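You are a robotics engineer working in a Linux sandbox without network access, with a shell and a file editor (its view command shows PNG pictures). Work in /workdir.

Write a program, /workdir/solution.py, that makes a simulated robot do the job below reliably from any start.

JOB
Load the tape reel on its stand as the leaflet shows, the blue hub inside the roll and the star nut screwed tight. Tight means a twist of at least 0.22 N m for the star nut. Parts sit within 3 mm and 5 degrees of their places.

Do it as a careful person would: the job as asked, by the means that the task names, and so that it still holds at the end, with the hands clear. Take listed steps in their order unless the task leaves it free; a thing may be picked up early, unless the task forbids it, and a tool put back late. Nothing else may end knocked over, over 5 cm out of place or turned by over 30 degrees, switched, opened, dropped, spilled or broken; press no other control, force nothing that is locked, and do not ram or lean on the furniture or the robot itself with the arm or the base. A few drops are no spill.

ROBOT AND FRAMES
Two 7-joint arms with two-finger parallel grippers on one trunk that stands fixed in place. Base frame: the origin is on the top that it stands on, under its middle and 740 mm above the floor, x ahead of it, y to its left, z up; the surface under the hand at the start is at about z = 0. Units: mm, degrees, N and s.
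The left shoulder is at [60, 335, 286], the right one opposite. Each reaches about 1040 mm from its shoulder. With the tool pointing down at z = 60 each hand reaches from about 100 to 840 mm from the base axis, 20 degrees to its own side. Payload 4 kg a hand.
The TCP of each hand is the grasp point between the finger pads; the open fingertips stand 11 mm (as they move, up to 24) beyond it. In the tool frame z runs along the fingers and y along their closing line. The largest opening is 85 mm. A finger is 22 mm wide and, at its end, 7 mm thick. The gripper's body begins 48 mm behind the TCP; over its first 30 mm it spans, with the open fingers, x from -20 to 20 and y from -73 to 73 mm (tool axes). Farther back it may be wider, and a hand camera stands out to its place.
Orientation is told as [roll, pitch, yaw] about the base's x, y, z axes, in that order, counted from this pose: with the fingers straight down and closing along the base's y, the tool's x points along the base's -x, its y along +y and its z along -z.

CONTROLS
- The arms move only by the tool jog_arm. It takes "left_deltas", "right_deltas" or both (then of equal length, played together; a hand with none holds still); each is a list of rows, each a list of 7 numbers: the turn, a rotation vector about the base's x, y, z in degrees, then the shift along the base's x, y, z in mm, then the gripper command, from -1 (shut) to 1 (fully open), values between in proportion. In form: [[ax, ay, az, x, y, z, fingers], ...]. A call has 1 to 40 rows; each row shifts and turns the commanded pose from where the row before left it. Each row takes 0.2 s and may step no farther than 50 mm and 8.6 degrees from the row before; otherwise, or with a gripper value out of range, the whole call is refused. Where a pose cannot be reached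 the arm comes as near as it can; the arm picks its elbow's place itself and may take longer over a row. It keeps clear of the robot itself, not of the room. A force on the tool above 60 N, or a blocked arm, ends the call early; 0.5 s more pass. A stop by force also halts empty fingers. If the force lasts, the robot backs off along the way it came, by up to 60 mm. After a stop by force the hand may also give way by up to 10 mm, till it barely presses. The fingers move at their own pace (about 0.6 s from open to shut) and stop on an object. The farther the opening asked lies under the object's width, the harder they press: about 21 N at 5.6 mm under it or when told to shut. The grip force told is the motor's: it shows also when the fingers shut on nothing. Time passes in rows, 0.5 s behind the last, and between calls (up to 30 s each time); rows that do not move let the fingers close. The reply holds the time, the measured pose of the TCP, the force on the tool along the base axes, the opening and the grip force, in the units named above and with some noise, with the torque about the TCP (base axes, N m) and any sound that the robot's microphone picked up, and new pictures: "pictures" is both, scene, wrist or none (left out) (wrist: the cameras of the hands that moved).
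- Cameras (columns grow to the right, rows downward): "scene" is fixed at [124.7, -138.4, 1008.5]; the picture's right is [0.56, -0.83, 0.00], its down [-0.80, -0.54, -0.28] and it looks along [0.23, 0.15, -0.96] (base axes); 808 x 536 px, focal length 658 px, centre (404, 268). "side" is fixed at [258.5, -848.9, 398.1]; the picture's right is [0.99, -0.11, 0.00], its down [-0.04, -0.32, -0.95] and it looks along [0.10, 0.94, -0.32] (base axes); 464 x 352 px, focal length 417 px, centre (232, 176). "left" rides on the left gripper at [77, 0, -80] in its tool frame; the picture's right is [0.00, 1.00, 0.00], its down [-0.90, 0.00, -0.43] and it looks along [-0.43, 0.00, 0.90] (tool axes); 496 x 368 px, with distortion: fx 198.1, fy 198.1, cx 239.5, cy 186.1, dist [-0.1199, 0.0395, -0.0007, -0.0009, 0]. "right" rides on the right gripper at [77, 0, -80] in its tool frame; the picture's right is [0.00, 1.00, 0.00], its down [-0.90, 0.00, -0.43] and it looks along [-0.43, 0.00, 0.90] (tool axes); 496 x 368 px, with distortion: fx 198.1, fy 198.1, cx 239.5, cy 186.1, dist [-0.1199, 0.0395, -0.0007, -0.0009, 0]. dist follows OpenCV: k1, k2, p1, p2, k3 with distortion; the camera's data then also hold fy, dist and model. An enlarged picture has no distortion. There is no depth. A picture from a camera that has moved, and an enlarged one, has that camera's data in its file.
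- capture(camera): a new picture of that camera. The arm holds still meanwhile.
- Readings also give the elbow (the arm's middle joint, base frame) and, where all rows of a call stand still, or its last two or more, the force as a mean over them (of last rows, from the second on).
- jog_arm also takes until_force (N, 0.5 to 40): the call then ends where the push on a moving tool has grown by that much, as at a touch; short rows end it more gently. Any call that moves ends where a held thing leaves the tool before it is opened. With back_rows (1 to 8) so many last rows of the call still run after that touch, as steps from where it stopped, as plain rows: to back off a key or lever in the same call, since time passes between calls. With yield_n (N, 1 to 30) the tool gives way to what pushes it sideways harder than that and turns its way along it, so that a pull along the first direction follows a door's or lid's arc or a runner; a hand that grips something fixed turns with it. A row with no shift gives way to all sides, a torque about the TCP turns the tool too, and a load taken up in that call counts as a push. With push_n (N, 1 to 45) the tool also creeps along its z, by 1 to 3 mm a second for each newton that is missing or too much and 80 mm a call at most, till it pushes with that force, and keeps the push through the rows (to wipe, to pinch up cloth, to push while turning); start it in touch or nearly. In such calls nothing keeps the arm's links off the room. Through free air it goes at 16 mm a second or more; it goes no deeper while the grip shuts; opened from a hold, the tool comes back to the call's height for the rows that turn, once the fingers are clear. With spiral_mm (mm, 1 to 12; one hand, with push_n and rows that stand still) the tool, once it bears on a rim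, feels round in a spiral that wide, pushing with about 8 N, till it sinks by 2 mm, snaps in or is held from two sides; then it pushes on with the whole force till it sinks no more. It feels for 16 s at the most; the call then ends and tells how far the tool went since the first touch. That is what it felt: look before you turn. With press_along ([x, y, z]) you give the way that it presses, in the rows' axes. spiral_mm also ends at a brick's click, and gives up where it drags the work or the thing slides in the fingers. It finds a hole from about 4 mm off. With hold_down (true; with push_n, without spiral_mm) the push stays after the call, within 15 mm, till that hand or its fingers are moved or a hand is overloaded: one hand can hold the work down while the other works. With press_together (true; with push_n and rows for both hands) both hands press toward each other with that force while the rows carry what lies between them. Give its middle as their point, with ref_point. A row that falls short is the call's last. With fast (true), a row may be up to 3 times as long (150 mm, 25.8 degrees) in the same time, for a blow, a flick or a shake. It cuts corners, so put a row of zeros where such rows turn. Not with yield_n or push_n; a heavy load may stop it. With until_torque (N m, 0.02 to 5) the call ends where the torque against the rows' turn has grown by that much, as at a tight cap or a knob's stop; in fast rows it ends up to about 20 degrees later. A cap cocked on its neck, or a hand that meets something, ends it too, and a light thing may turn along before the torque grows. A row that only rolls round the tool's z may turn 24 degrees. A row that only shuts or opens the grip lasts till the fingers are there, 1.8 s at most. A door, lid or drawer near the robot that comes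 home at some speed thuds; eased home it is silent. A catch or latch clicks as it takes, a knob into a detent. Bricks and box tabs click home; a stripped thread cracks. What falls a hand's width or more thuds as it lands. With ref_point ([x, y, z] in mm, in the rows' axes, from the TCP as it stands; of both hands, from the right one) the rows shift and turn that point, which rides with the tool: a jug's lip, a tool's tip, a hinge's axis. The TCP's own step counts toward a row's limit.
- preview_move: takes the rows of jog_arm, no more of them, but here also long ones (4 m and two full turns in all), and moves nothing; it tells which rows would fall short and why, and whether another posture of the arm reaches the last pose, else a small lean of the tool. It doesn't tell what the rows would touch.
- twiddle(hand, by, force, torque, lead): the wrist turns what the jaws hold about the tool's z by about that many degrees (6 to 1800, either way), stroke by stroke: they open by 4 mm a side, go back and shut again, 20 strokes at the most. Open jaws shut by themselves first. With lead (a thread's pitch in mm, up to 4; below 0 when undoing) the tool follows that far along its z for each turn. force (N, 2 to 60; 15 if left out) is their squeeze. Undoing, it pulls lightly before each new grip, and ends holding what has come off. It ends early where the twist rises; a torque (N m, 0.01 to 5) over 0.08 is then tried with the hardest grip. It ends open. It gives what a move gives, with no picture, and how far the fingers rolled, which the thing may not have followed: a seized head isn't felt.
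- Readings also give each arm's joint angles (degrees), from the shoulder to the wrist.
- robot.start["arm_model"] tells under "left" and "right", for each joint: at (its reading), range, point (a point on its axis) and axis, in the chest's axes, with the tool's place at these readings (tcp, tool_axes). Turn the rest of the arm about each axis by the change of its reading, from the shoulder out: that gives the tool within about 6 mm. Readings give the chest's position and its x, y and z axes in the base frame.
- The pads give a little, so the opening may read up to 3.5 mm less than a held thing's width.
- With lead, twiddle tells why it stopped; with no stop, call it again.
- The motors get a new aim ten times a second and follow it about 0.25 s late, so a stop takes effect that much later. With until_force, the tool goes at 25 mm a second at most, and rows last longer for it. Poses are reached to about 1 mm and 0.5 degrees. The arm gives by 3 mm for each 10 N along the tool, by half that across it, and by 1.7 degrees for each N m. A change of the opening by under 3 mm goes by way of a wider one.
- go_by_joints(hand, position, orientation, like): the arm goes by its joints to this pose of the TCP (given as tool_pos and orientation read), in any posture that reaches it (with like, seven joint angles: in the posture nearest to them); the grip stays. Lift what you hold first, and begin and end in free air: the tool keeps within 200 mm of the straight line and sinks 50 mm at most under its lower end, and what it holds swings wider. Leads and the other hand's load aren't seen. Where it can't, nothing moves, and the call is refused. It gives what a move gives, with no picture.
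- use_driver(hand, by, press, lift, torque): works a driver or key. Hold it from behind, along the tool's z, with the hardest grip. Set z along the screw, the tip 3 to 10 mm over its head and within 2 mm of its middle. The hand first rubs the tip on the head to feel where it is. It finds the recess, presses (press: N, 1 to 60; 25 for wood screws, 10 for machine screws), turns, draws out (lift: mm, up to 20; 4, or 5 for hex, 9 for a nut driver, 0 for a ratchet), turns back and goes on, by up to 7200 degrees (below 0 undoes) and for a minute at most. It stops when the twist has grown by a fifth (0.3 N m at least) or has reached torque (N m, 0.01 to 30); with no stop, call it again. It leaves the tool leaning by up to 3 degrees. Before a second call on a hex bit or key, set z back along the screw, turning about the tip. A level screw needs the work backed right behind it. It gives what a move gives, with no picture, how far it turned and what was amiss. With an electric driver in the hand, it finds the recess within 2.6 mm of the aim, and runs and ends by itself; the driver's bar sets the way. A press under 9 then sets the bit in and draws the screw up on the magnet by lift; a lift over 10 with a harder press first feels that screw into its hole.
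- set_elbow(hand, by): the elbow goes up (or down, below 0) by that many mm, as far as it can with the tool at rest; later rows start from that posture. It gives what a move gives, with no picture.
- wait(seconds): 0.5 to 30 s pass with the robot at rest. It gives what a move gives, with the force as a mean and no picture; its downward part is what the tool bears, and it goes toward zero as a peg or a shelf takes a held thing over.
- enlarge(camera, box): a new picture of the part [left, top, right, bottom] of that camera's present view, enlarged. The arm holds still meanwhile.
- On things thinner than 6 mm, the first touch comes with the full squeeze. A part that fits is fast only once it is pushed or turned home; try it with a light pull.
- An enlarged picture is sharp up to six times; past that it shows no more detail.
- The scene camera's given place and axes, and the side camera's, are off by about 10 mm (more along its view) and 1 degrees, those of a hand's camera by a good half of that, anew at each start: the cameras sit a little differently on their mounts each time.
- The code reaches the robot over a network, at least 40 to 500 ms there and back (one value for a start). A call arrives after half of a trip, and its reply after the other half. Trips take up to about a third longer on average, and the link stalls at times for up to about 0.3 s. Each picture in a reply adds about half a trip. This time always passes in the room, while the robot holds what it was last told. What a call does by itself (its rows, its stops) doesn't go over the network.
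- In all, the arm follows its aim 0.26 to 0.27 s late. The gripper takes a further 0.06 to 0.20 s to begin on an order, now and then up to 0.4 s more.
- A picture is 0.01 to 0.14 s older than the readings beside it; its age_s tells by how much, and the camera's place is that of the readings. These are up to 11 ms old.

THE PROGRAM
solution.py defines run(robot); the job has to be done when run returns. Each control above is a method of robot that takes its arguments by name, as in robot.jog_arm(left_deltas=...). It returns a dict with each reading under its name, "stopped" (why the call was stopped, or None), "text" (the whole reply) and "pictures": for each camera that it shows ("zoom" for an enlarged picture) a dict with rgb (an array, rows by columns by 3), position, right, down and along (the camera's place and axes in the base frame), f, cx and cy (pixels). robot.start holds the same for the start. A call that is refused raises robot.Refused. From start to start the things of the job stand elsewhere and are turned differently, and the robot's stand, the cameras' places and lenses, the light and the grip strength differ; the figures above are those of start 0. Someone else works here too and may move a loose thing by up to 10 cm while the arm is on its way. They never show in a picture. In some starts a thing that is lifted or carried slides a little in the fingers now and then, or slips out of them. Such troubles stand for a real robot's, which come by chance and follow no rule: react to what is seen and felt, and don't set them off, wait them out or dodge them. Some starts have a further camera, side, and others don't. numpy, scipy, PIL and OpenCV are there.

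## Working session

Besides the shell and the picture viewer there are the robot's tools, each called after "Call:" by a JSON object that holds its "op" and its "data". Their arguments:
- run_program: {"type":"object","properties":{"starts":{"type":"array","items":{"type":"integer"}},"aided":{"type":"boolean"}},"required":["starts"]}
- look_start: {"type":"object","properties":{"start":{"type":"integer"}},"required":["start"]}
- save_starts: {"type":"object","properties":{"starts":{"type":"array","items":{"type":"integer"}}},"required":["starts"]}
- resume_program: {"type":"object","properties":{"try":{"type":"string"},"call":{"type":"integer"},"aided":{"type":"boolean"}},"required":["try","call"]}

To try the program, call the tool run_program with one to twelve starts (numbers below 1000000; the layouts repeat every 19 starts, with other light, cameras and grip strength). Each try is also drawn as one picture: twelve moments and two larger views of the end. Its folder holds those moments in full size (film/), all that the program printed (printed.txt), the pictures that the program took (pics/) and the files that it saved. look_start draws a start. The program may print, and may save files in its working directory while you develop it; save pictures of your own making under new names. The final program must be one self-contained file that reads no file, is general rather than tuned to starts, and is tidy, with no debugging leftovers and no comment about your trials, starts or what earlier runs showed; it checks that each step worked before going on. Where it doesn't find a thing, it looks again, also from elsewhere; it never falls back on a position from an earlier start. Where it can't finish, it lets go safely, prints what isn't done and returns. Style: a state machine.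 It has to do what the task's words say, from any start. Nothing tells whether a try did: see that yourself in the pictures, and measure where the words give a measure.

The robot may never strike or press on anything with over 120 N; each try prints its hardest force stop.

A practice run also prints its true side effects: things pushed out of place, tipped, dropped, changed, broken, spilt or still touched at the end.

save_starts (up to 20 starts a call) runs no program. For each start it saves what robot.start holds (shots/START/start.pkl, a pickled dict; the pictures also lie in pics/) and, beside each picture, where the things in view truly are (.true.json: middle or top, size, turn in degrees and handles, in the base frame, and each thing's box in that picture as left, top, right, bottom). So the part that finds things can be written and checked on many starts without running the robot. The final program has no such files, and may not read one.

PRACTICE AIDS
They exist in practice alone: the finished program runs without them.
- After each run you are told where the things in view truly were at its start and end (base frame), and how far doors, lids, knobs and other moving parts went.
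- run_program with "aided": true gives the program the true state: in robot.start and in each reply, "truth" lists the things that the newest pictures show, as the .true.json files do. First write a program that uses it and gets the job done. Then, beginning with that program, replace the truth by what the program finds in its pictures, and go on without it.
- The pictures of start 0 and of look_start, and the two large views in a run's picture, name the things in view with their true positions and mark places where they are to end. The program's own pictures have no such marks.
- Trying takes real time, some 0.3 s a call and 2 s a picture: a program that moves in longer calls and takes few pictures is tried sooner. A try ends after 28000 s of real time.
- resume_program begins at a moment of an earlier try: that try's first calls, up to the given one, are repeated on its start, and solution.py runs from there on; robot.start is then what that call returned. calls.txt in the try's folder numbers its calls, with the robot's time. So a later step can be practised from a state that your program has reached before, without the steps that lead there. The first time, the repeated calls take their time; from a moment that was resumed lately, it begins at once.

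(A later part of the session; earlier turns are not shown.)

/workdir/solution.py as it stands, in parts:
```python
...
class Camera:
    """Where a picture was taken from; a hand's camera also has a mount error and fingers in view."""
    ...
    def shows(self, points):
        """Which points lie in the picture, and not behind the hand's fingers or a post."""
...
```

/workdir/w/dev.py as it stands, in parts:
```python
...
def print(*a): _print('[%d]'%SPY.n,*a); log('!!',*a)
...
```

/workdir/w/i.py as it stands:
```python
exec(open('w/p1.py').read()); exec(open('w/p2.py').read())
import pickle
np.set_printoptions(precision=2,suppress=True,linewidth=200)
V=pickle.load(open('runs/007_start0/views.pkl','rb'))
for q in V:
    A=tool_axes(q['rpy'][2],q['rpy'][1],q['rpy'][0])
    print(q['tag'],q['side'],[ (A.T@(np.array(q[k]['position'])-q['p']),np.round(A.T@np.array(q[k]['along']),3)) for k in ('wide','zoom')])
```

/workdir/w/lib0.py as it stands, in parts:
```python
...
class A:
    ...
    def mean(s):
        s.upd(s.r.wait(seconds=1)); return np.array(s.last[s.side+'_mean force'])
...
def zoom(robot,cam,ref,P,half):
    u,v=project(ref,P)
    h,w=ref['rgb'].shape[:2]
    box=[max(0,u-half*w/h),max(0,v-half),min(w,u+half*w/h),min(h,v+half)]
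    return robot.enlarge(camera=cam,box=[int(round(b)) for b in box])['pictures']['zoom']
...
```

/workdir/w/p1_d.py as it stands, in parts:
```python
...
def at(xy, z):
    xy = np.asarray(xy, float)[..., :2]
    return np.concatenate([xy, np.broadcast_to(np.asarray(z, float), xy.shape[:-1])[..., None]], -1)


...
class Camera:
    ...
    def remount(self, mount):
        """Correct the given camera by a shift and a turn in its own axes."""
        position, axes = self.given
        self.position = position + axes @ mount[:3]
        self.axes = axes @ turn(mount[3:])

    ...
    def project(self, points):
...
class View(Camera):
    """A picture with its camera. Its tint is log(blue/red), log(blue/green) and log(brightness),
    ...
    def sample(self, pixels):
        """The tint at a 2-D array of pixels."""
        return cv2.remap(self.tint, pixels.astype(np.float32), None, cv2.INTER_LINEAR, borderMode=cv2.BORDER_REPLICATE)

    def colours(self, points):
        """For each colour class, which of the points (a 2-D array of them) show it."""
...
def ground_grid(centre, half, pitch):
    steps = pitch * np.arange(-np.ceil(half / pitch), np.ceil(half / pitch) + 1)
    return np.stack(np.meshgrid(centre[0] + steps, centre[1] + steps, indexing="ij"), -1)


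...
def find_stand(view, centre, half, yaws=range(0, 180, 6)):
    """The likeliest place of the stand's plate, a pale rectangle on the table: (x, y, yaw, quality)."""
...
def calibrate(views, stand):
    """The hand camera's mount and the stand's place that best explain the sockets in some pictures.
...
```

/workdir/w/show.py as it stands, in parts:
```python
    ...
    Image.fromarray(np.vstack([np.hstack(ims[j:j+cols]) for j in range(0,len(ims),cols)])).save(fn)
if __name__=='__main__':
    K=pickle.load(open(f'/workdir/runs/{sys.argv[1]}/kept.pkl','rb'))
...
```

View /workdir/runs/033_start97/film.png

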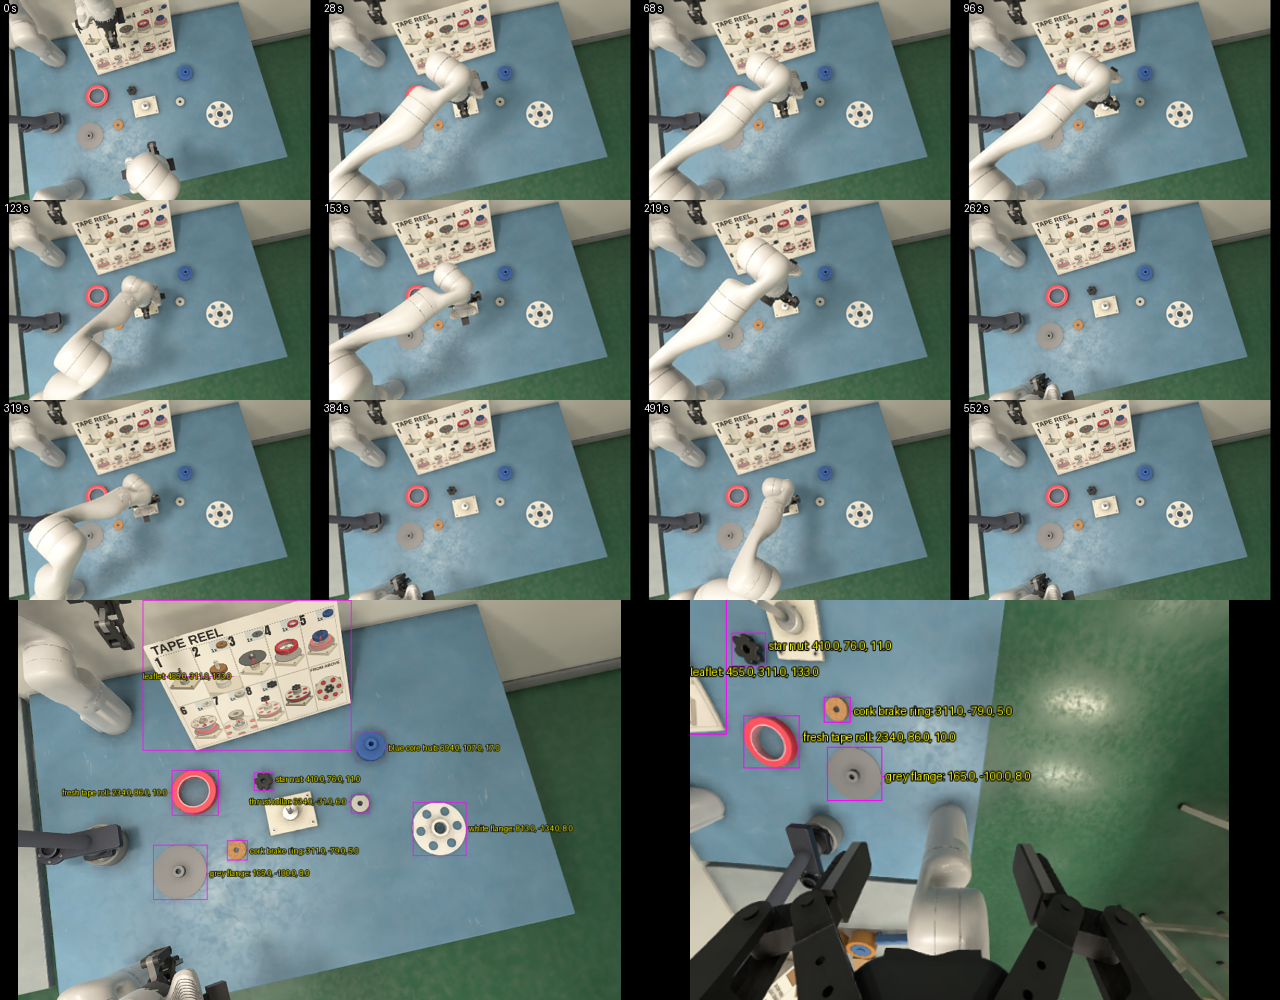

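```bash
cd /workdir && cat runs/033_start97/pics/013_zoom.json; ls w; cat > w/cal97.py <<'E'
import sys,json,glob,numpy as np,cv2
sys.path.insert(0,'/workdir')
import solution as S
from PIL import Image
np.set_printoptions(precision=2,suppress=True,linewidth=200)
def load(p):
    d=json.load(open(p.replace('.png','.json'))); d['rgb']=np.array(Image.open(p).convert('RGB')); return d
ps=sorted(glob.glob('/workdir/runs/033_start97/pics/*zoom.png'))[:5]
ims=[cv2.resize(cv2.imread(p),(620,460)) for p in ps]
ims.append(np.zeros_like(ims[0]))
cv2.imwrite('/workdir/w/c97.png',np.vstack([np.hstack(ims[:3]),np.hstack(ims[3:])]))
print({k:v for k,v in load(ps[0]).items() if k!='rgb'})
E
python w/cal97.py
```

```text
{"position": [461.6, -119.9, 332.0], "right": [-1.0, -0.0022, 0.0018], "down": [-0.0011, 0.904, 0.4276], "along": [-0.0025, 0.4276, -0.904], "f": 439.3, "cx": 249.7, "cy": 284.3, "age_s": 0.048}a.py
b.py
build.sh
c.py
cal.py
cal2.py
cal3.py
cal4.py
cal5.py
cap.py
cap12.txt
cap2.py
cap9.txt
col.py
col2.py
collect.py
d.py
dev.py
e.py
f.py
final_025.py
final_033.py
flip.py
flip2.py
flip3.py
flip4.py
flip5.py
g.py
h.py
i.py
j.py
k.py
lanes.py
lay.py
leaf.png
lib0.py
m0.png
m1.png
m2.png
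m3.png
m4.png
p1.py
p1_b.py
p1_c.py
p1_d.py
p1_old.py
p2.py
p2_b.py
p2_c.py
p2_d.py
p2_old.py
p3.py
p3_b.py
p3_c.py
p3_d.py
parts.pkl
refit.py
rim.py
shares.py
show.py
side.png
st.py
stands.pkl
t.png
t1.py
t2.py
tiles.pkl
wrong.py
x_drop.py
x_nut.py
x_turn.py
xlib.py
{'position': [461.6, -119.9, 332.0], 'right': [-1.0, -0.0022, 0.0018], 'down': [-0.0011, 0.904, 0.4276], 'along': [-0.0025, 0.4276, -0.904], 'f': 439.3, 'cx': 249.7, 'cy': 284.3, 'age_s': 0.048}
```

View /workdir/w/c97.png

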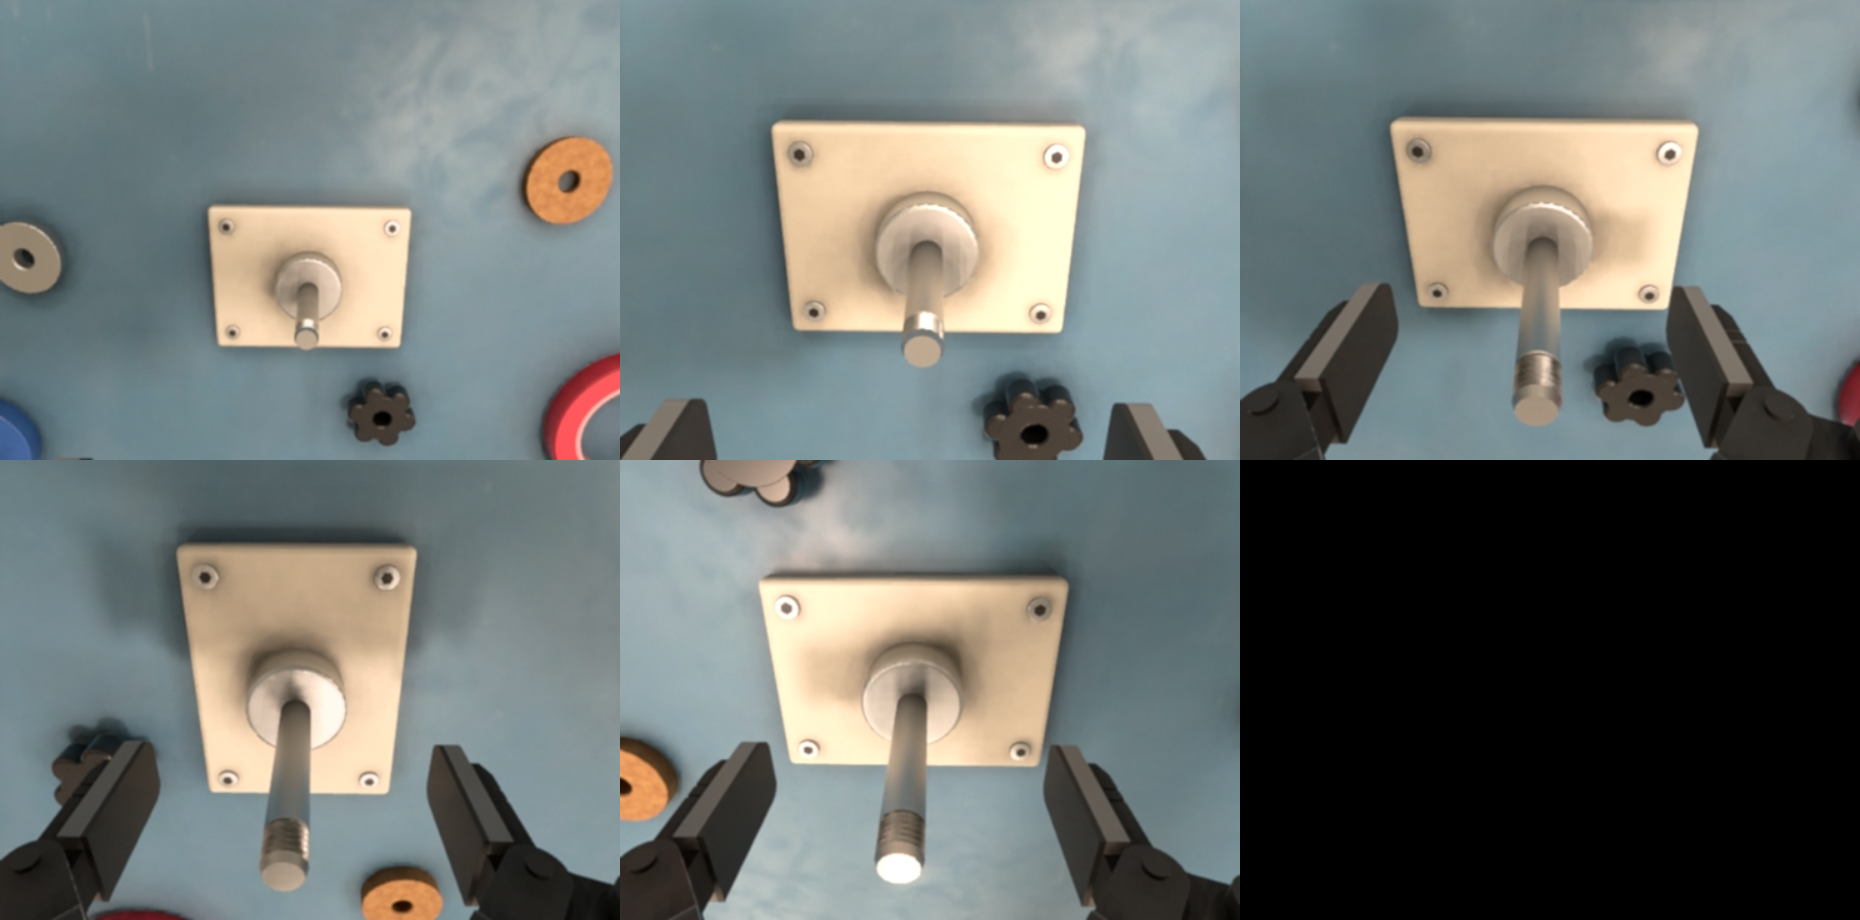

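```bash
cd /workdir && cat >> w/cal97.py <<'E'
views=[S.View(load(p),np.zeros(6),85.3) for p in ps]
stand=S.find_stand(views[0],(460,-18),60,np.arange(-6,7,3)); print('stand',stand)
fs=S.find_sockets
def spy(view,guess,reach):
    r=fs(view,guess,reach); print('  guess',guess,reach,{k:v for k,v in r.items()}); return r
S.find_sockets=spy
print(S.calibrate(views,stand))
out=[]
for v in views:
    v.remount(np.zeros(6))
    g=S.at(S.ground_grid((460,-18),130,0.6),12)
    c=v.colours(g)
    out.append(np.dstack([c['table'],c['pale'],c['neutral']])*255)
    print(np.nanmedian(v.tint[5:40].reshape(-1,3),0), v.sample(v.project(S.at(np.array([[[500,0],[420,-40.]]]),12))))
out.append(out[0]*0)
cv2.imwrite('/workdir/w/c97.png',np.vstack([np.hstack(out[:3]),np.hstack(out[3:])]).astype(np.uint8))
E
python w/cal97.py
```

```text
{'position': [461.6, -119.9, 332.0], 'right': [-1.0, -0.0022, 0.0018], 'down': [-0.0011, 0.904, 0.4276], 'along': [-0.0025, 0.4276, -0.904], 'f': 439.3, 'cx': 249.7, 'cy': 284.3, 'age_s': 0.048}
stand [463.   -21.     0.     0.99]
  guess [463.   -21.     0.     0.99] 7.5 {0: array([185.29, 266.94]), 1: array([180.14, 182.04]), 2: array([313.37, 183.22]), 3: array([307.37, 268.4 ])}
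  guess [463.   -21.    -2.     0.97] 7.5 {0: array([154.5 , 250.45]), 1: array([142.84, 123.83]), 2: array([348.92, 126.08]), 3: array([336.2 , 252.82])}
  guess [465.17 -15.36   0.57   1.  ] 7.5 {0: array([185.3 , 266.94]), 1: array([180.14, 182.04]), 2: array([313.37, 183.21]), 3: array([307.37, 268.4 ])}
  guess [465.17 -18.36   0.57   0.96] 7.5 {0: array([154.49, 250.45]), 1: array([142.85, 123.84]), 2: array([348.92, 126.08]), 3: array([336.2 , 252.82])}
  guess [465.17 -18.36   0.57   0.86] 7.5 {0: array([157.2 , 235.02]), 1: array([141.51, 121.4 ]), 2: array([343.61, 123.81]), 3: array([327.14, 237.28])}
  guess [408.17 -33.36  -1.43   0.28] 7.5 {}
  guess [498.17  -0.36   4.57   0.31] 7.5 {2: array([240.07, 195.32]), 3: array([230.07,  90.74])}
  guess [483.6  -11.98   0.02] 3.5 {0: array([185.3 , 266.93]), 1: array([180.14, 182.04]), 2: array([313.37, 183.21]), 3: array([307.37, 268.4 ])}
  guess [483.6  -11.98   0.02] 3.5 {0: array([154.5 , 250.45]), 1: array([142.84, 123.84]), 2: array([348.92, 126.08]), 3: array([336.2 , 252.81])}
  guess [483.6  -11.98   0.02] 3.5 {1: array([141.51, 121.4 ]), 2: array([343.6 , 123.81]), 3: array([327.15, 237.27])}
  guess [483.6  -11.98   0.02] 3.5 {}
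  guess [483.6  -11.98   0.02] 3.5 {3: array([232.54,  90.75])}
(array([-18.79,   5.67,  -5.23,   0.02,  -0.35,  -0.58]), array([484.18, -11.98,   0.  ]), inf)
[-0.08 -0.02  0.04] [[[-0.55 -0.23  0.46]
  [-0.48 -0.21  0.57]]]
[-0.08 -0.02  0.1 ] [[[-0.58 -0.25  0.35]
  [-0.39 -0.21  0.62]]]
[-0.07 -0.02  0.11] [[[-0.58 -0.25  0.34]
  [-0.46 -0.21  0.65]]]
[-0.25 -0.13 -0.23] [[[-0.76 -0.35  0.13]
  [-0.67 -0.31  0.46]]]
[-0.26 -0.13 -0.13] [[[-0.76 -0.36  0.19]
  [-0.61 -0.31  0.5 ]]]
```

View /workdir/w/c97.png

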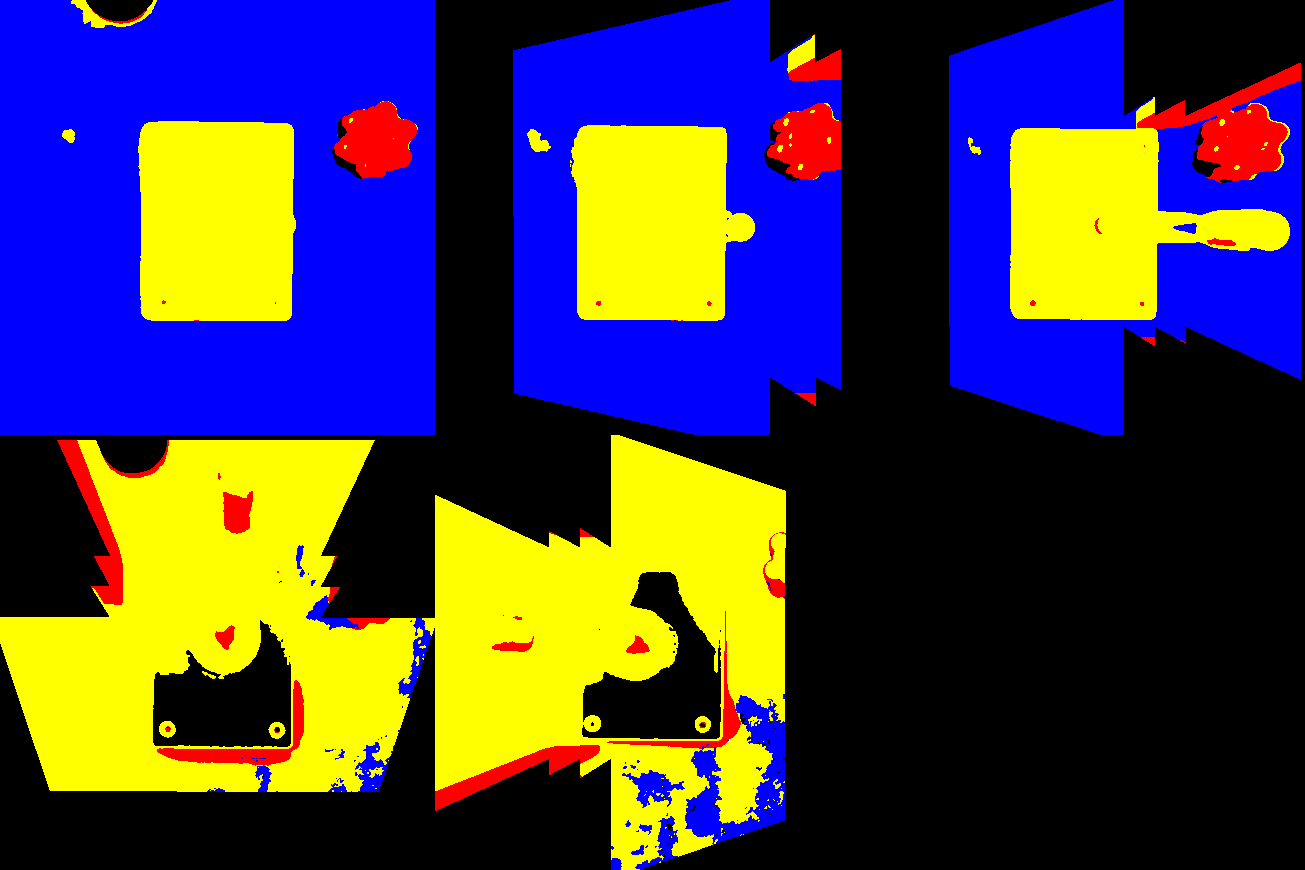

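```bash
cd /workdir && ls runs | awk -F_ '{print $1}' | uniq -c | tr '\n' ' '; echo; ls shots | tr '\n' ' '; echo; nproc; cat > w/cast.py <<'E'
import sys,json,glob,os,re,numpy as np,cv2
sys.path.insert(0,'/workdir')
import solution as S
from PIL import Image
np.set_printoptions(precision=2,suppress=True,linewidth=200)
def load(p):
    d=json.load(open(p.replace('.png','.json'))); d['rgb']=np.array(Image.open(p).convert('RGB')); return d
def raw(pic):
    soft = cv2.GaussianBlur(pic["rgb"].astype(np.float32), (0, 0), 0.8) + 8
    red, green, blue = cv2.split(np.log(soft))
    return cv2.merge([blue - red, blue - green, np.log(soft.mean(2))])
def geo(pic,gap):
    c=S.Camera(pic,gap=gap); g=S.at(S.ground_grid((430,30),300,6),0)
    seen=c.shows(g); t=cv2.remap(raw(pic),c.project(g).astype(np.float32),None,cv2.INTER_LINEAR)[seen]
    return t
if __name__=='__main__':
    seen={}
    for d in sorted(glob.glob('/workdir/runs/*_start*'))+sorted(glob.glob('/workdir/shots/*')):
        k=int(re.findall(r'\d+',d)[-1]); seen[k]=d
    rows=[]
    for k,d in sorted(seen.items()):
        line='%3d'%k; r=[]
        for cam in ('scene','left','right'):
            p=sorted(glob.glob(d+'/pics/*_%s.png'%cam))
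            if not p: continue
            pic=load(p[0]); t=geo(pic,None if cam=='scene' else 85)
            m=np.median(t,0) if len(t) else np.zeros(3)
            T=raw(pic); b=(T[...,0]>0.22)&(T[...,1]>0.03)&(T[...,1]<0.3)&(T[...,2]>4)
            line+='  | %5d %s old %s'%(len(t),m,np.median(T[b],0) if b.mean()>0.02 else 'NONE')
        print(line)
E
python w/cast.py
```

```text
      1 002       1 003       1 004       1 005       1 006       1 007       1 008       1 009       1 010       1 011       4 012       1 013       1 014       1 015       4 016      12 017       1 018       4 019      12 020      12 021      12 022      12 023       2 024       2 025      10 026       3 027       3 028      12 029      12 030       2 031      12 032      12 033 
0 1 10 11 12 13 14 15 16 17 18 2 3 4 5 6 7 8 9 
2
  0  | 10201 [0.3  0.11 4.85] old [0.34 0.12 4.82]  |  7471 [0.38 0.13 4.95] old [0.4  0.14 4.97]  |  7090 [0.32 0.12 4.86] old [0.39 0.13 4.75]
  1  | 10173 [0.36 0.13 4.9 ] old [0.39 0.15 4.88]  |  7570 [0.4  0.14 5.03] old [0.41 0.14 5.07]  |  9448 [0.35 0.13 4.88] old [0.38 0.14 4.87]
  2  | 10201 [0.36 0.14 5.06] old [0.45 0.15 4.96]  |  8289 [0.36 0.13 5.04] old [0.38 0.14 4.99]  |  5928 [0.45 0.15 4.91] old [0.45 0.15 4.91]
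  3  | 10201 [0.24 0.09 4.91] old [0.37 0.12 4.85]  |  9117 [0.32 0.1  4.77] old [0.34 0.11 4.81]  |  7437 [0.32 0.13 5.1 ] old [0.38 0.14 5.01]
  4  | 10201 [0.29 0.12 4.96] old [0.36 0.13 4.9 ]  |  5018 [0.05 0.1  5.03] old [0.35 0.13 5.09]  |  8342 [0.37 0.14 4.83] old [0.41 0.15 4.8 ]
  5  | 10176 [0.33 0.12 5.01] old [0.42 0.14 4.92]  |  7089 [0.39 0.14 5.02] old [0.42 0.15 4.97]  |  7724 [0.45 0.16 5.01] old [0.46 0.17 4.98]
  6  | 10201 [0.32 0.13 5.  ] old [0.36 0.14 4.97]  |  7758 [0.37 0.13 5.12] old [0.4  0.13 5.04]  |  6371 [0.39 0.15 4.97] old [0.4  0.15 4.96]
  7  | 10089 [0.4  0.16 5.04] old [0.45 0.17 5.02]  |  7363 [0.44 0.16 4.97] old [0.48 0.17 5.02]  |  7671 [0.36 0.13 5.09] old [0.41 0.14 5.  ]
  8  | 10041 [0.38 0.16 5.02] old [0.45 0.18 4.97]  |  7536 [0.45 0.18 5.11] old [0.45 0.18 5.16]  |  9420 [0.46 0.19 5.03] old [0.5  0.2  5.01]
  9  | 10186 [0.41 0.13 4.86] old [0.44 0.14 4.85]  |  8968 [0.34 0.13 4.93] old [0.42 0.15 4.93]  |  9053 [0.37 0.14 5.03] old [0.44 0.16 4.99]
 10  | 10201 [0.32 0.11 4.93] old [0.38 0.13 4.93]  |  7683 [0.37 0.14 5.22] old [0.41 0.15 5.18]  |  7580 [0.37 0.15 5.04] old [0.4  0.16 4.99]
 11  | 10201 [0.36 0.14 5.05] old [0.42 0.15 5.03]  |  6903 [0.48 0.18 5.05] old [0.5  0.19 5.09]  |  7963 [0.51 0.19 5.06] old [0.57 0.2  4.98]
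 12  | 10201 [0.26 0.09 4.91] old [0.35 0.11 4.85]  |  9215 [0.3  0.11 4.92] old [0.33 0.11 4.9 ]  |  6166 [0.35 0.11 5.09] old [0.36 0.11 5.08]
 13  | 10201 [0.44 0.17 4.92] old [0.48 0.18 4.92]  |  8931 [0.51 0.18 4.88] old [0.53 0.19 4.91]  |  7667 [0.37 0.14 4.98] old [0.41 0.15 4.93]
 14  | 10201 [0.46 0.18 4.97] old [0.49 0.19 4.98]  |  4800 [0.39 0.16 4.94] old [0.4  0.15 5.1 ]  |  9052 [0.41 0.16 5.03] old [0.44 0.16 5.02]
 15  | 10201 [0.38 0.14 5.16] old [0.44 0.16 5.09]  |  8100 [0.35 0.12 5.23] old [0.37 0.13 5.18]  |  8550 [0.41 0.15 5.12] old [0.43 0.15 5.1 ]
 16  | 10201 [0.34 0.12 4.98] old [0.4  0.14 4.92]  |  8037 [0.28 0.11 5.12] old [0.33 0.13 5.03]  |  7964 [0.43 0.16 4.95] old [0.45 0.16 4.91]
 17  | 10201 [0.48 0.18 5.02] old [0.53 0.18 4.95]  |  7806 [0.37 0.14 5.01] old [0.4  0.15 4.98]  |  6876 [0.55 0.2  5.09] old [0.56 0.19 5.08]
 18  | 10201 [0.36 0.12 5.25] old [0.37 0.11 5.3 ]  |  8944 [0.36 0.14 5.04] old [0.4  0.15 5.01]  |  9438 [0.27 0.09 5.13] old [0.32 0.1  5.09]
 19  | 10201 [0.33 0.11 5.12] old [0.39 0.12 5.04]  |  8465 [0.36 0.11 5.25] old [0.39 0.12 5.25]  |  6486 [0.26 0.09 5.16] old [0.38 0.12 5.02]
 20  | 10201 [0.39 0.15 4.98] old [0.43 0.16 4.94]  |  4448 [0.39 0.16 5.2 ] old [0.4  0.15 5.3 ]  |  8466 [0.39 0.16 5.06] old [0.42 0.16 5.03]
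 21  | 10201 [0.46 0.18 5.08] old [0.5  0.19 5.04]  |  9430 [0.32 0.11 5.1 ] old [0.34 0.12 5.08]  |  8453 [0.43 0.15 5.01] old [0.45 0.16 4.99]
 22  | 10201 [0.45 0.18 4.98] old [0.49 0.19 4.97]  |  8501 [0.35 0.14 4.93] old [0.38 0.15 4.96]  |  9448 [0.4  0.15 4.94] old [0.45 0.16 4.91]
 23  | 10201 [0.25 0.09 4.98] old [0.33 0.1  4.92]  |  5488 [0.24 0.09 5.04] old [0.36 0.11 5.09]  |  8638 [0.31 0.1  5.  ] old [0.36 0.11 4.96]
 24  | 10201 [0.28 0.13 5.14] old [0.37 0.15 5.09]  |  7472 [0.36 0.15 4.88] old [0.41 0.16 4.85]  |  9032 [0.38 0.15 5.01] old [0.4  0.15 5.  ]
 25  | 10201 [0.33 0.13 5.04] old [0.4  0.15 4.93]  |  8256 [0.37 0.15 5.  ] old [0.41 0.16 4.91]  |  8532 [0.39 0.15 4.98] old [0.42 0.16 4.96]
 26  | 10183 [0.39 0.14 5.1 ] old [0.44 0.15 5.08]  |  8215 [0.43 0.19 5.07] old [0.47 0.19 5.12]  |  9239 [0.43 0.17 5.12] old [0.46 0.17 5.09]
 27  | 10201 [0.29 0.12 5.09] old [0.41 0.15 4.99]  |  7477 [0.42 0.15 5.01] old [0.42 0.15 5.05]  |  7724 [0.35 0.13 4.98] old [0.41 0.15 4.95]
 28  | 10201 [0.4  0.17 5.03] old [0.47 0.19 5.04]  |  7310 [0.37 0.15 5.01] old [0.41 0.16 5.07]  |  8402 [0.35 0.15 5.19] old [0.45 0.17 5.14]
 29  | 10201 [0.34 0.12 5.12] old [0.39 0.14 5.14]  |  8150 [0.32 0.12 5.25] old [0.35 0.12 5.22]  |  6998 [0.39 0.14 5.26] old [0.42 0.15 5.24]
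 30  | 10201 [0.32 0.15 5.04] old [0.4  0.16 5.02]  |  8327 [0.41 0.15 5.15] old [0.42 0.16 5.2 ]  |  8734 [0.32 0.13 4.89] old [0.36 0.13 4.88]
 31  | 10201 [0.39 0.13 4.96] old [0.45 0.14 4.94]  |  7744 [0.32 0.12 4.95] old [0.37 0.13 4.89]  |  8646 [0.37 0.11 4.84] old [0.39 0.11 4.82]
 32  | 10201 [0.32 0.12 5.09] old [0.36 0.13 5.09]  |  5627 [0.32 0.11 4.94] old [0.37 0.12 5.09]  |  7806 [0.33 0.11 4.94] old [0.4  0.12 4.88]
 33  | 10201 [0.39 0.15 5.04] old [0.44 0.16 5.05]  |  6584 [0.42 0.15 4.75] old [0.44 0.15 4.9 ]  |  9718 [0.37 0.13 4.95] old [0.42 0.14 4.99]
 34  | 10201 [0.19 0.05 5.05] old [0.27 0.07 5.  ]  |  9465 [0.25 0.07 5.09] old [0.29 0.09 5.05]  |  9298 [0.28 0.07 4.89] old [0.31 0.08 4.87]
 35  | 10201 [0.35 0.13 4.94] old [0.4  0.14 4.9 ]  |  8018 [0.29 0.11 5.11] old [0.34 0.12 5.02]  |  8314 [0.38 0.13 4.99] old [0.4  0.13 4.97]
 36  | 10201 [0.37 0.12 5.02] old [0.42 0.14 4.97]  |  8089 [0.3  0.1  5.03] old [0.34 0.11 4.97]  |  8115 [0.38 0.13 5.17] old [0.4  0.13 5.17]
 37  | 10201 [0.48 0.19 4.99] old [0.51 0.19 5.  ]  |  6046 [0.42 0.16 4.97] old [0.45 0.17 4.97]  |  9383 [0.32 0.15 5.23] old [0.36 0.16 5.18]
 38  | 10201 [0.33 0.13 5.05] old [0.41 0.15 4.98]  |  7689 [0.42 0.15 4.94] old [0.43 0.15 4.96]  |  5911 [0.31 0.12 5.03] old [0.44 0.15 4.88]
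 39  | 10201 [0.33 0.11 4.78] old [0.37 0.12 4.78]  |  5304 [0.43 0.19 4.84] old [0.47 0.21 4.91]  |  9659 [0.38 0.16 4.7 ] old [0.41 0.17 4.7 ]
 40  | 10201 [0.3  0.1  5.12] old [0.37 0.12 5.03]  |  7763 [0.35 0.13 5.07] old [0.38 0.14 5.01]  |  8483 [0.45 0.16 4.94] old [0.46 0.16 4.92]
 41  | 10201 [0.42 0.18 5.12] old [0.48 0.19 5.1 ]  |  7048 [0.45 0.2  5.02] old [0.5  0.21 5.06]  |  7271 [0.42 0.16 5.12] old [0.48 0.18 5.05]
 42  | 10201 [0.28 0.11 5.17] old [0.43 0.15 5.07]  |  7428 [0.42 0.15 5.02] old [0.46 0.15 5.07]  |  9622 [0.34 0.12 5.03] old [0.39 0.13 5.  ]
 43  | 10201 [0.36 0.13 4.99] old [0.43 0.15 4.88]  |  8748 [0.37 0.15 4.99] old [0.41 0.15 4.92]  |  7706 [0.57 0.21 4.89] old [0.58 0.21 4.87]
 47  | 10201 [0.24 0.1  4.97] old [0.35 0.12 4.97]  |  6307 [-0.08 -0.07  5.04] old [0.37 0.1  5.06]  |  8511 [0.19 0.07 5.15] old [0.33 0.1  5.05]
 49  | 10201 [0.4  0.17 4.91] old [0.46 0.18 4.89]  |  7795 [0.43 0.16 5.07] old [0.45 0.17 5.14]  |  7418 [0.37 0.16 4.94] old [0.43 0.17 4.87]
 50  | 10201 [0.17 0.06 4.9 ] old [0.27 0.08 4.79]  |  8495 [0.28 0.09 5.04] old [0.33 0.1  4.98]  |  8683 [0.29 0.1  4.82] old [0.32 0.11 4.81]
 51  | 10201 [0.38 0.15 4.91] old [0.42 0.16 4.9 ]  |  6736 [0.51 0.19 5.04] old [0.51 0.2  5.15]  |  7337 [0.35 0.13 4.88] old [0.4  0.14 4.8 ]
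 52  | 10201 [0.4  0.16 4.84] old [0.45 0.17 4.85]  |  6227 [0.45 0.18 4.9 ] old [0.45 0.18 4.99]  |  9501 [0.42 0.17 4.93] old [0.46 0.17 4.93]
 53  | 10201 [0.37 0.13 5.26] old [0.45 0.16 5.19]  |  7553 [0.35 0.12 5.2 ] old [0.39 0.14 5.15]  |  7514 [0.39 0.12 5.15] old [0.41 0.13 5.12]
 54  | 10201 [0.36 0.15 5.05] old [0.43 0.17 4.99]  |  7545 [0.24 0.09 5.12] old [0.3  0.11 5.03]  |  8122 [0.36 0.13 4.97] old [0.39 0.14 4.94]
 55  | 10201 [0.35 0.15 5.09] old [0.44 0.17 4.98]  |  8521 [0.43 0.17 5.08] old [0.45 0.18 5.03]  |  7962 [0.44 0.18 5.  ] old [0.46 0.18 4.98]
 56  | 10201 [0.5  0.2  4.86] old [0.51 0.2  4.92]  |  5177 [0.56 0.2  5.12] old [0.58 0.2  5.13]  |  7552 [0.41 0.17 5.03] old [0.46 0.18 4.99]
 57  | 10201 [0.4  0.16 5.01] old [0.44 0.17 4.95]  |  7827 [0.4  0.16 5.02] old [0.42 0.17 5.03]  |  8212 [0.35 0.14 5.05] old [0.42 0.15 4.96]
 58  | 10201 [0.34 0.13 4.97] old [0.37 0.14 4.98]  |  7264 [0.39 0.13 5.01] old [0.4  0.14 5.08]  |  9622 [0.42 0.16 5.05] old [0.46 0.17 5.05]
 59  | 10201 [0.28 0.11 4.78] old [0.31 0.12 4.75]  |  7459 [0.31 0.13 5.16] old [0.36 0.15 5.09]  |  9223 [0.43 0.16 5.06] old [0.44 0.17 5.06]
 60  | 10201 [0.28 0.11 5.36] old [0.41 0.15 5.3 ]  |  7262 [0.49 0.18 5.11] old [0.5  0.18 5.15]  |  9370 [0.43 0.17 4.99] old [0.48 0.18 4.96]
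 61  | 10201 [0.36 0.15 4.98] old [0.42 0.16 4.97]  |  6186 [0.02 0.08 4.96] old [0.36 0.14 5.  ]  |  9333 [0.37 0.15 5.06] old [0.43 0.16 5.03]
 62  | 10032 [0.35 0.12 5.01] old [0.4  0.13 4.97]  |  9100 [0.36 0.14 5.08] old [0.39 0.14 5.06]  |  8547 [0.41 0.14 4.97] old [0.44 0.15 4.94]
 63  | 10201 [0.32 0.14 5.09] old [0.4  0.15 4.99]  |  8469 [0.36 0.14 4.95] old [0.41 0.15 4.89]  |  8564 [0.38 0.14 4.97] old [0.4  0.15 4.92]
 64  | 10201 [0.34 0.14 5.  ] old [0.43 0.16 4.99]  |  6553 [0.27 0.11 5.  ] old [0.34 0.13 5.04]  |  7543 [0.38 0.14 4.95] old [0.43 0.16 4.87]
 65  | 10201 [0.44 0.19 5.02] old [0.47 0.2  4.99]  |  8201 [0.41 0.16 5.01] old [0.43 0.16 5.05]  |  8610 [0.37 0.16 5.13] old [0.44 0.18 5.08]
 66  | 10201 [0.31 0.12 4.87] old [0.37 0.13 4.89]  |  6688 [0.41 0.15 4.88] old [0.44 0.16 4.93]  |  7426 [0.22 0.07 4.82] old [0.34 0.09 4.67]
 67  | 10201 [0.32 0.12 5.1 ] old [0.37 0.13 5.11]  |  9551 [0.27 0.1  5.2 ] old [0.32 0.11 5.16]  |  8735 [0.28 0.1  5.09] old [0.33 0.11 5.01]
 68  | 10201 [0.38 0.14 4.99] old [0.42 0.15 4.99]  |  7385 [0.37 0.13 4.94] old [0.39 0.13 4.99]  |  8820 [0.36 0.14 4.99] old [0.41 0.15 4.97]
 69  | 10201 [0.36 0.12 5.06] old [0.42 0.14 4.96]  |  8659 [0.32 0.11 4.99] old [0.37 0.13 4.93]  |  8634 [0.4  0.14 5.01] old [0.43 0.15 4.97]
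 70  | 10201 [0.39 0.15 5.  ] old [0.42 0.16 5.01]  |  8509 [0.49 0.19 4.89] old [0.52 0.2  4.93]  |  7870 [0.35 0.15 5.09] old [0.4  0.16 5.03]
 71  | 10160 [0.37 0.14 5.04] old [0.42 0.15 5.05]  |  6511 [0.45 0.16 4.79] old [0.44 0.15 4.9 ]  |  8902 [0.41 0.15 5.07] old [0.43 0.16 5.06]
 72  | 10201 [0.38 0.16 5.01] old [0.49 0.19 4.93]  |  8206 [0.45 0.18 4.8 ] old [0.49 0.19 4.76]  |  6996 [0.43 0.17 5.19] old [0.43 0.17 5.16]
 73  | 10201 [0.47 0.19 5.1 ] old [0.55 0.21 5.05]  |  9168 [0.37 0.15 5.11] old [0.4  0.15 5.09]  |  7810 [0.44 0.17 5.05] old [0.46 0.18 5.04]
 74  | 10201 [0.34 0.13 4.97] old [0.42 0.15 4.94]  |  9250 [0.37 0.13 5.05] old [0.39 0.13 5.02]  |  7477 [0.34 0.12 4.91] old [0.35 0.12 4.91]
 75  | 10201 [0.46 0.19 5.04] old [0.5  0.2  5.07]  |  9022 [0.42 0.18 5.22] old [0.48 0.19 5.19]  |  9130 [0.4  0.17 5.2 ] old [0.44 0.18 5.15]
 76  | 10201 [0.33 0.12 5.06] old [0.39 0.14 5.01]  |  8303 [0.39 0.15 5.06] old [0.42 0.15 5.05]  |  6458 [0.3  0.11 4.93] old [0.38 0.12 4.81]
 77  | 10201 [0.39 0.13 5.07] old [0.42 0.14 5.05]  |  7865 [0.38 0.14 4.99] old [0.39 0.14 5.06]  |  8387 [0.2  0.06 4.98] old [0.26 0.08 4.91]
 78  | 10201 [0.37 0.17 5.06] old [0.46 0.19 4.99]  |  9463 [0.37 0.13 5.31] old [0.39 0.15 5.29]  |  7236 [0.32 0.13 5.19] old [0.34 0.13 5.17]
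 79  | 10201 [0.45 0.21 5.11] old [0.49 0.22 5.1 ]  |  8555 [0.45 0.2  5.09] old [0.48 0.21 5.15]  |  7834 [0.45 0.2  5.05] old [0.5  0.21 4.98]
 80  | 10201 [0.18 0.06 4.89] old [0.29 0.08 4.85]  |  6051 [0.2  0.08 4.93] old [0.32 0.1  4.96]  |  8997 [0.28 0.1  5.03] old [0.33 0.11 4.99]
 81  | 10087 [0.29 0.09 5.08] old [0.36 0.11 5.01]  |  7656 [0.35 0.15 5.02] old [0.39 0.16 4.96]  |  7921 [0.4  0.15 5.05] old [0.42 0.15 5.01]
 82  | 10201 [0.33 0.14 5.01] old [0.39 0.15 4.96]  |  8226 [0.3  0.12 5.11] old [0.32 0.13 5.08]  |  5807 [0.32 0.13 4.88] old [0.33 0.13 4.87]
 83  | 10201 [0.2  0.07 5.03] old [0.32 0.1  4.95]  |  8112 [0.31 0.1  4.96] old [0.38 0.12 4.97]  |  8358 [0.31 0.1  4.81] old [0.38 0.11 4.72]
 84  | 10201 [0.38 0.15 5.04] old [0.4  0.15 5.04]  |  6059 [0.41 0.17 5.06] old [0.46 0.19 5.12]  |  7850 [0.38 0.15 5.12] old [0.43 0.16 5.06]
 85  | 10201 [0.32 0.14 4.99] old [0.39 0.16 4.98]  |  6742 [0.09 0.09 4.73] old [0.43 0.16 4.79]  |  9074 [0.31 0.12 5.09] old [0.39 0.14 5.05]
 86  | 10201 [0.45 0.18 5.15] old [0.46 0.18 5.18]  |  7664 [0.48 0.2  5.02] old [0.51 0.21 5.  ]  |  7605 [0.4  0.17 5.1 ] old [0.42 0.17 5.08]
 87  | 10201 [0.29 0.12 5.  ] old [0.38 0.14 4.98]  |  7184 [0.44 0.18 4.92] old [0.47 0.19 4.97]  |  9148 [0.36 0.14 5.11] old [0.43 0.15 5.08]
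 88  | 10201 [0.33 0.14 4.99] old [0.38 0.15 4.89]  |  9551 [0.4  0.16 5.03] old [0.43 0.16 5.01]  |  5809 [0.52 0.19 5.16] old [0.52 0.19 5.14]
 89  | 10188 [0.32 0.1  5.04] old [0.35 0.11 5.04]  |  7989 [0.37 0.12 4.99] old [0.39 0.13 5.08]  |  7502 [0.37 0.13 5.07] old [0.41 0.13 5.02]
 90  | 10201 [0.35 0.12 4.97] old [0.39 0.13 4.98]  |  6228 [0.44 0.16 4.99] old [0.44 0.15 5.11]  |  8389 [0.32 0.12 5.  ] old [0.34 0.12 5.01]
 91  | 10201 [0.33 0.14 5.02] old [0.39 0.14 4.97]  |  9400 [0.38 0.14 5.04] old [0.4  0.14 5.01]  |  7254 [0.39 0.12 4.94] old [0.39 0.12 4.92]
 92  | 10201 [0.37 0.16 5.05] old [0.45 0.18 5.02]  |  9499 [0.44 0.19 5.1 ] old [0.47 0.2  5.1 ]  |  9369 [0.42 0.17 5.04] old [0.45 0.19 5.02]
 93  | 10201 [0.28 0.09 5.  ] old [0.35 0.11 4.93]  |  8466 [0.37 0.12 5.29] old [0.39 0.12 5.24]  |  7858 [0.26 0.08 4.93] old [0.29 0.08 4.9 ]
 94  | 10201 [0.42 0.16 4.93] old [0.44 0.16 4.97]  |  5993 [0.38 0.14 5.16] old [0.41 0.15 5.13]  |  9133 [0.41 0.16 5.13] old [0.45 0.17 5.07]
 95  | 10101 [0.36 0.13 5.03] old [0.41 0.14 4.99]  |  8455 [0.3  0.11 5.02] old [0.34 0.12 5.02]  |  8641 [0.25 0.06 5.14] old [0.33 0.07 5.01]
 96  | 10201 [0.26 0.11 5.08] old [0.44 0.16 5.  ]  |  5396 [0.39 0.13 5.17] old [0.41 0.14 5.26]  |  8635 [0.43 0.16 4.93] old [0.45 0.16 4.91]
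 97  | 10201 [0.33 0.1  4.96] old [0.4  0.11 4.88]  |  8927 [0.23 0.06 5.06] old [0.28 0.07 4.97]  |  7372 [0.19 0.04 5.05] old [0.23 0.05 5.01]
```

```bash
cd /workdir && for i in 1 2 3; do cp w/p$i.py w/p${i}_e.py; done; grep -n "View(" w/p?.py w/dev.py w/x_*.py; grep -n -A16 "^class View" w/p1.py; grep -n -A28 "def calibrate_camera" w/p3.py; grep -n -B2 -A12 "def __init__(self, robot" w/p2.py w/p3.py
```

```text
w/p1.py:181:class View(Camera):
w/p2.py:190:        view = View(picture, self.mount, self.gap)
w/p3.py:303:            table.stand = stand_in(View(self.robot.start["pictures"]["scene"]))
w/p3.py:329:        scene = View(self.robot.capture(camera="scene")["pictures"]["scene"])
181:class View(Camera):
182-    """A picture with its camera. Its tint is log(blue/red), log(blue/green) and log(brightness),
183-    each less that of the table."""
184-
185-    def __init__(self, picture, mount=np.zeros(6), gap=None):
186-        super().__init__(picture, mount, gap)
187-        soft = cv2.GaussianBlur(picture["rgb"].astype(np.float32), (0, 0), 0.8) + 8
188-        red, green, blue = cv2.split(np.log(soft))
189-        tint = cv2.merge([blue - red, blue - green, np.log(soft.mean(2))])
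190-        bluish = (tint[..., 0] > 0.22) & (tint[..., 1] > 0.03) & (tint[..., 1] < 0.3) & (tint[..., 2] > 4)
191-        table = np.median(tint[bluish], 0) if bluish.mean() > 0.02 else (0.41, 0.15, 5.0)
192-        self.tint = tint - np.float32(table)
193-        self.picture = picture  # dev
194-
195-    def blank(self, points, radius):
196-        """Leave out what lies in and behind balls round these points."""
197-        for point in points:
335:    def calibrate_camera(self):
336-        """Look at the stand's screws from several sides, and make the camera and the readings agree."""
337-        arm, stand = self.arm, self.table.stand
338-        middle = stand[2] + 90 * round((arm.heading(stand) + 180 - stand[2]) / 90)
339-        views, gaps = [], []
340-        for z, swing in ((250, -90), (LOOK_Z, -90), (75, -90), (75, 0), (75, 90)):
341-            arm.move(at(stand, z), middle + swing, 0.0)
342-            views.append(arm.look_closely(at(stand, SOCKET_Z), 85 if views else 125))
343-            gaps.extend(views[-1].tcp - arm.position)
344-            if len(views) == 1:
345-                stand = find_stand(views[0], stand, 60, stand[2] + np.arange(-6, 7, 3))
346-                if stand[3] < 0.6:
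347-                    self.table.stand = self.arm = None
348-                    raise Trouble(f"the {arm.side} camera doesn't see the stand")
349-        arm.move(at(stand, LOOK_Z + 30), middle + 45)
350-        mount, fitted, misfit = calibrate(views, stand)
351-        if misfit > 0.4:
352-            raise Trouble(f"the {arm.side} camera doesn't make out the stand's screws")
353-        effects = np.vstack([np.c_[np.eye(3), -view.hand[:, 0]] for view in views])
354-        *bias, arm.overhang = np.linalg.lstsq(effects, gaps, rcond=None)[0]
355-        log("calibrated", arm.side, mount, fitted, round(misfit, 2), np.array(bias), round(arm.overhang, 2))  # dev
356-        arm.mount, arm.spindle, self.table.stand = mount, fitted[:2], fitted
357-        arm.bias, arm.aim, arm.position = arm.bias + bias, arm.aim + bias, arm.position + bias
358-
359-    def lookouts(self):
360-        """Pictures of the whole table: from over the stand, from the parked hands and the fixed camera."""
361-        first = self.arm or self.arms[0]
362-        for arm in (first, self.other(first)):
363-            for swing in (0, -100, 100):
w/p2.py-25-    """
w/p2.py-26-
w/p2.py:27:    def __init__(self, robot, side):
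w/p2.py-28-        self.robot, self.side = robot, side
w/p2.py-29-        self.sign = 1 if side == "left" else -1
w/p2.py-30-        self.shoulder = np.array([60.0, 333.0 * self.sign, 286.0])
w/p2.py-31-        self.mount = np.zeros(6)
w/p2.py-32-        self.bias = np.zeros(3)         # from the tool's readings to the camera's
w/p2.py-33-        self.overhang = 0.0             # how much farther out from the fingers the camera is said to sit
w/p2.py-34-        self.spindle = None             # where this arm's camera puts it
w/p2.py-35-        self.opening = OPEN
w/p2.py-36-        self.read(robot.start, trust=1.0)
w/p2.py-37-
w/p2.py-38-    def read(self, reply, trust=0.3):
w/p2.py-39-        """Take in the readings, and draw the believed commanded pose toward the measured one."""
--
w/p3.py-36-    SETBACKS_PER_PART = 12
w/p3.py-37-
w/p3.py:38:    def __init__(self, robot):
w/p3.py-39-        self.robot = robot
w/p3.py-40-        self.arms = [Arm(robot, "left"), Arm(robot, "right")]
w/p3.py-41-        self.arm = None                 # the arm at work; the other one is parked
w/p3.py-42-        self.table = Table()
w/p3.py-43-        self.scene_shift = np.zeros(3)  # from the fixed camera's given place to its true one
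w/p3.py-44-        self.part = ORDER[0]            # the present part, as it looks the way it lies
w/p3.py-45-        self.pose = None                # of the present part, where it lies
w/p3.py-46-        self.hold = None                # of the present part in the hand's frame, while it is held
w/p3.py-47-        self.tight = False
w/p3.py-48-        self.setbacks = 0
w/p3.py-49-        self.grips = []                 # the arm and yaw of each grip tried on the present part
w/p3.py-50-        self.cramped = None             # the arm that last found no room to turn a part over
```

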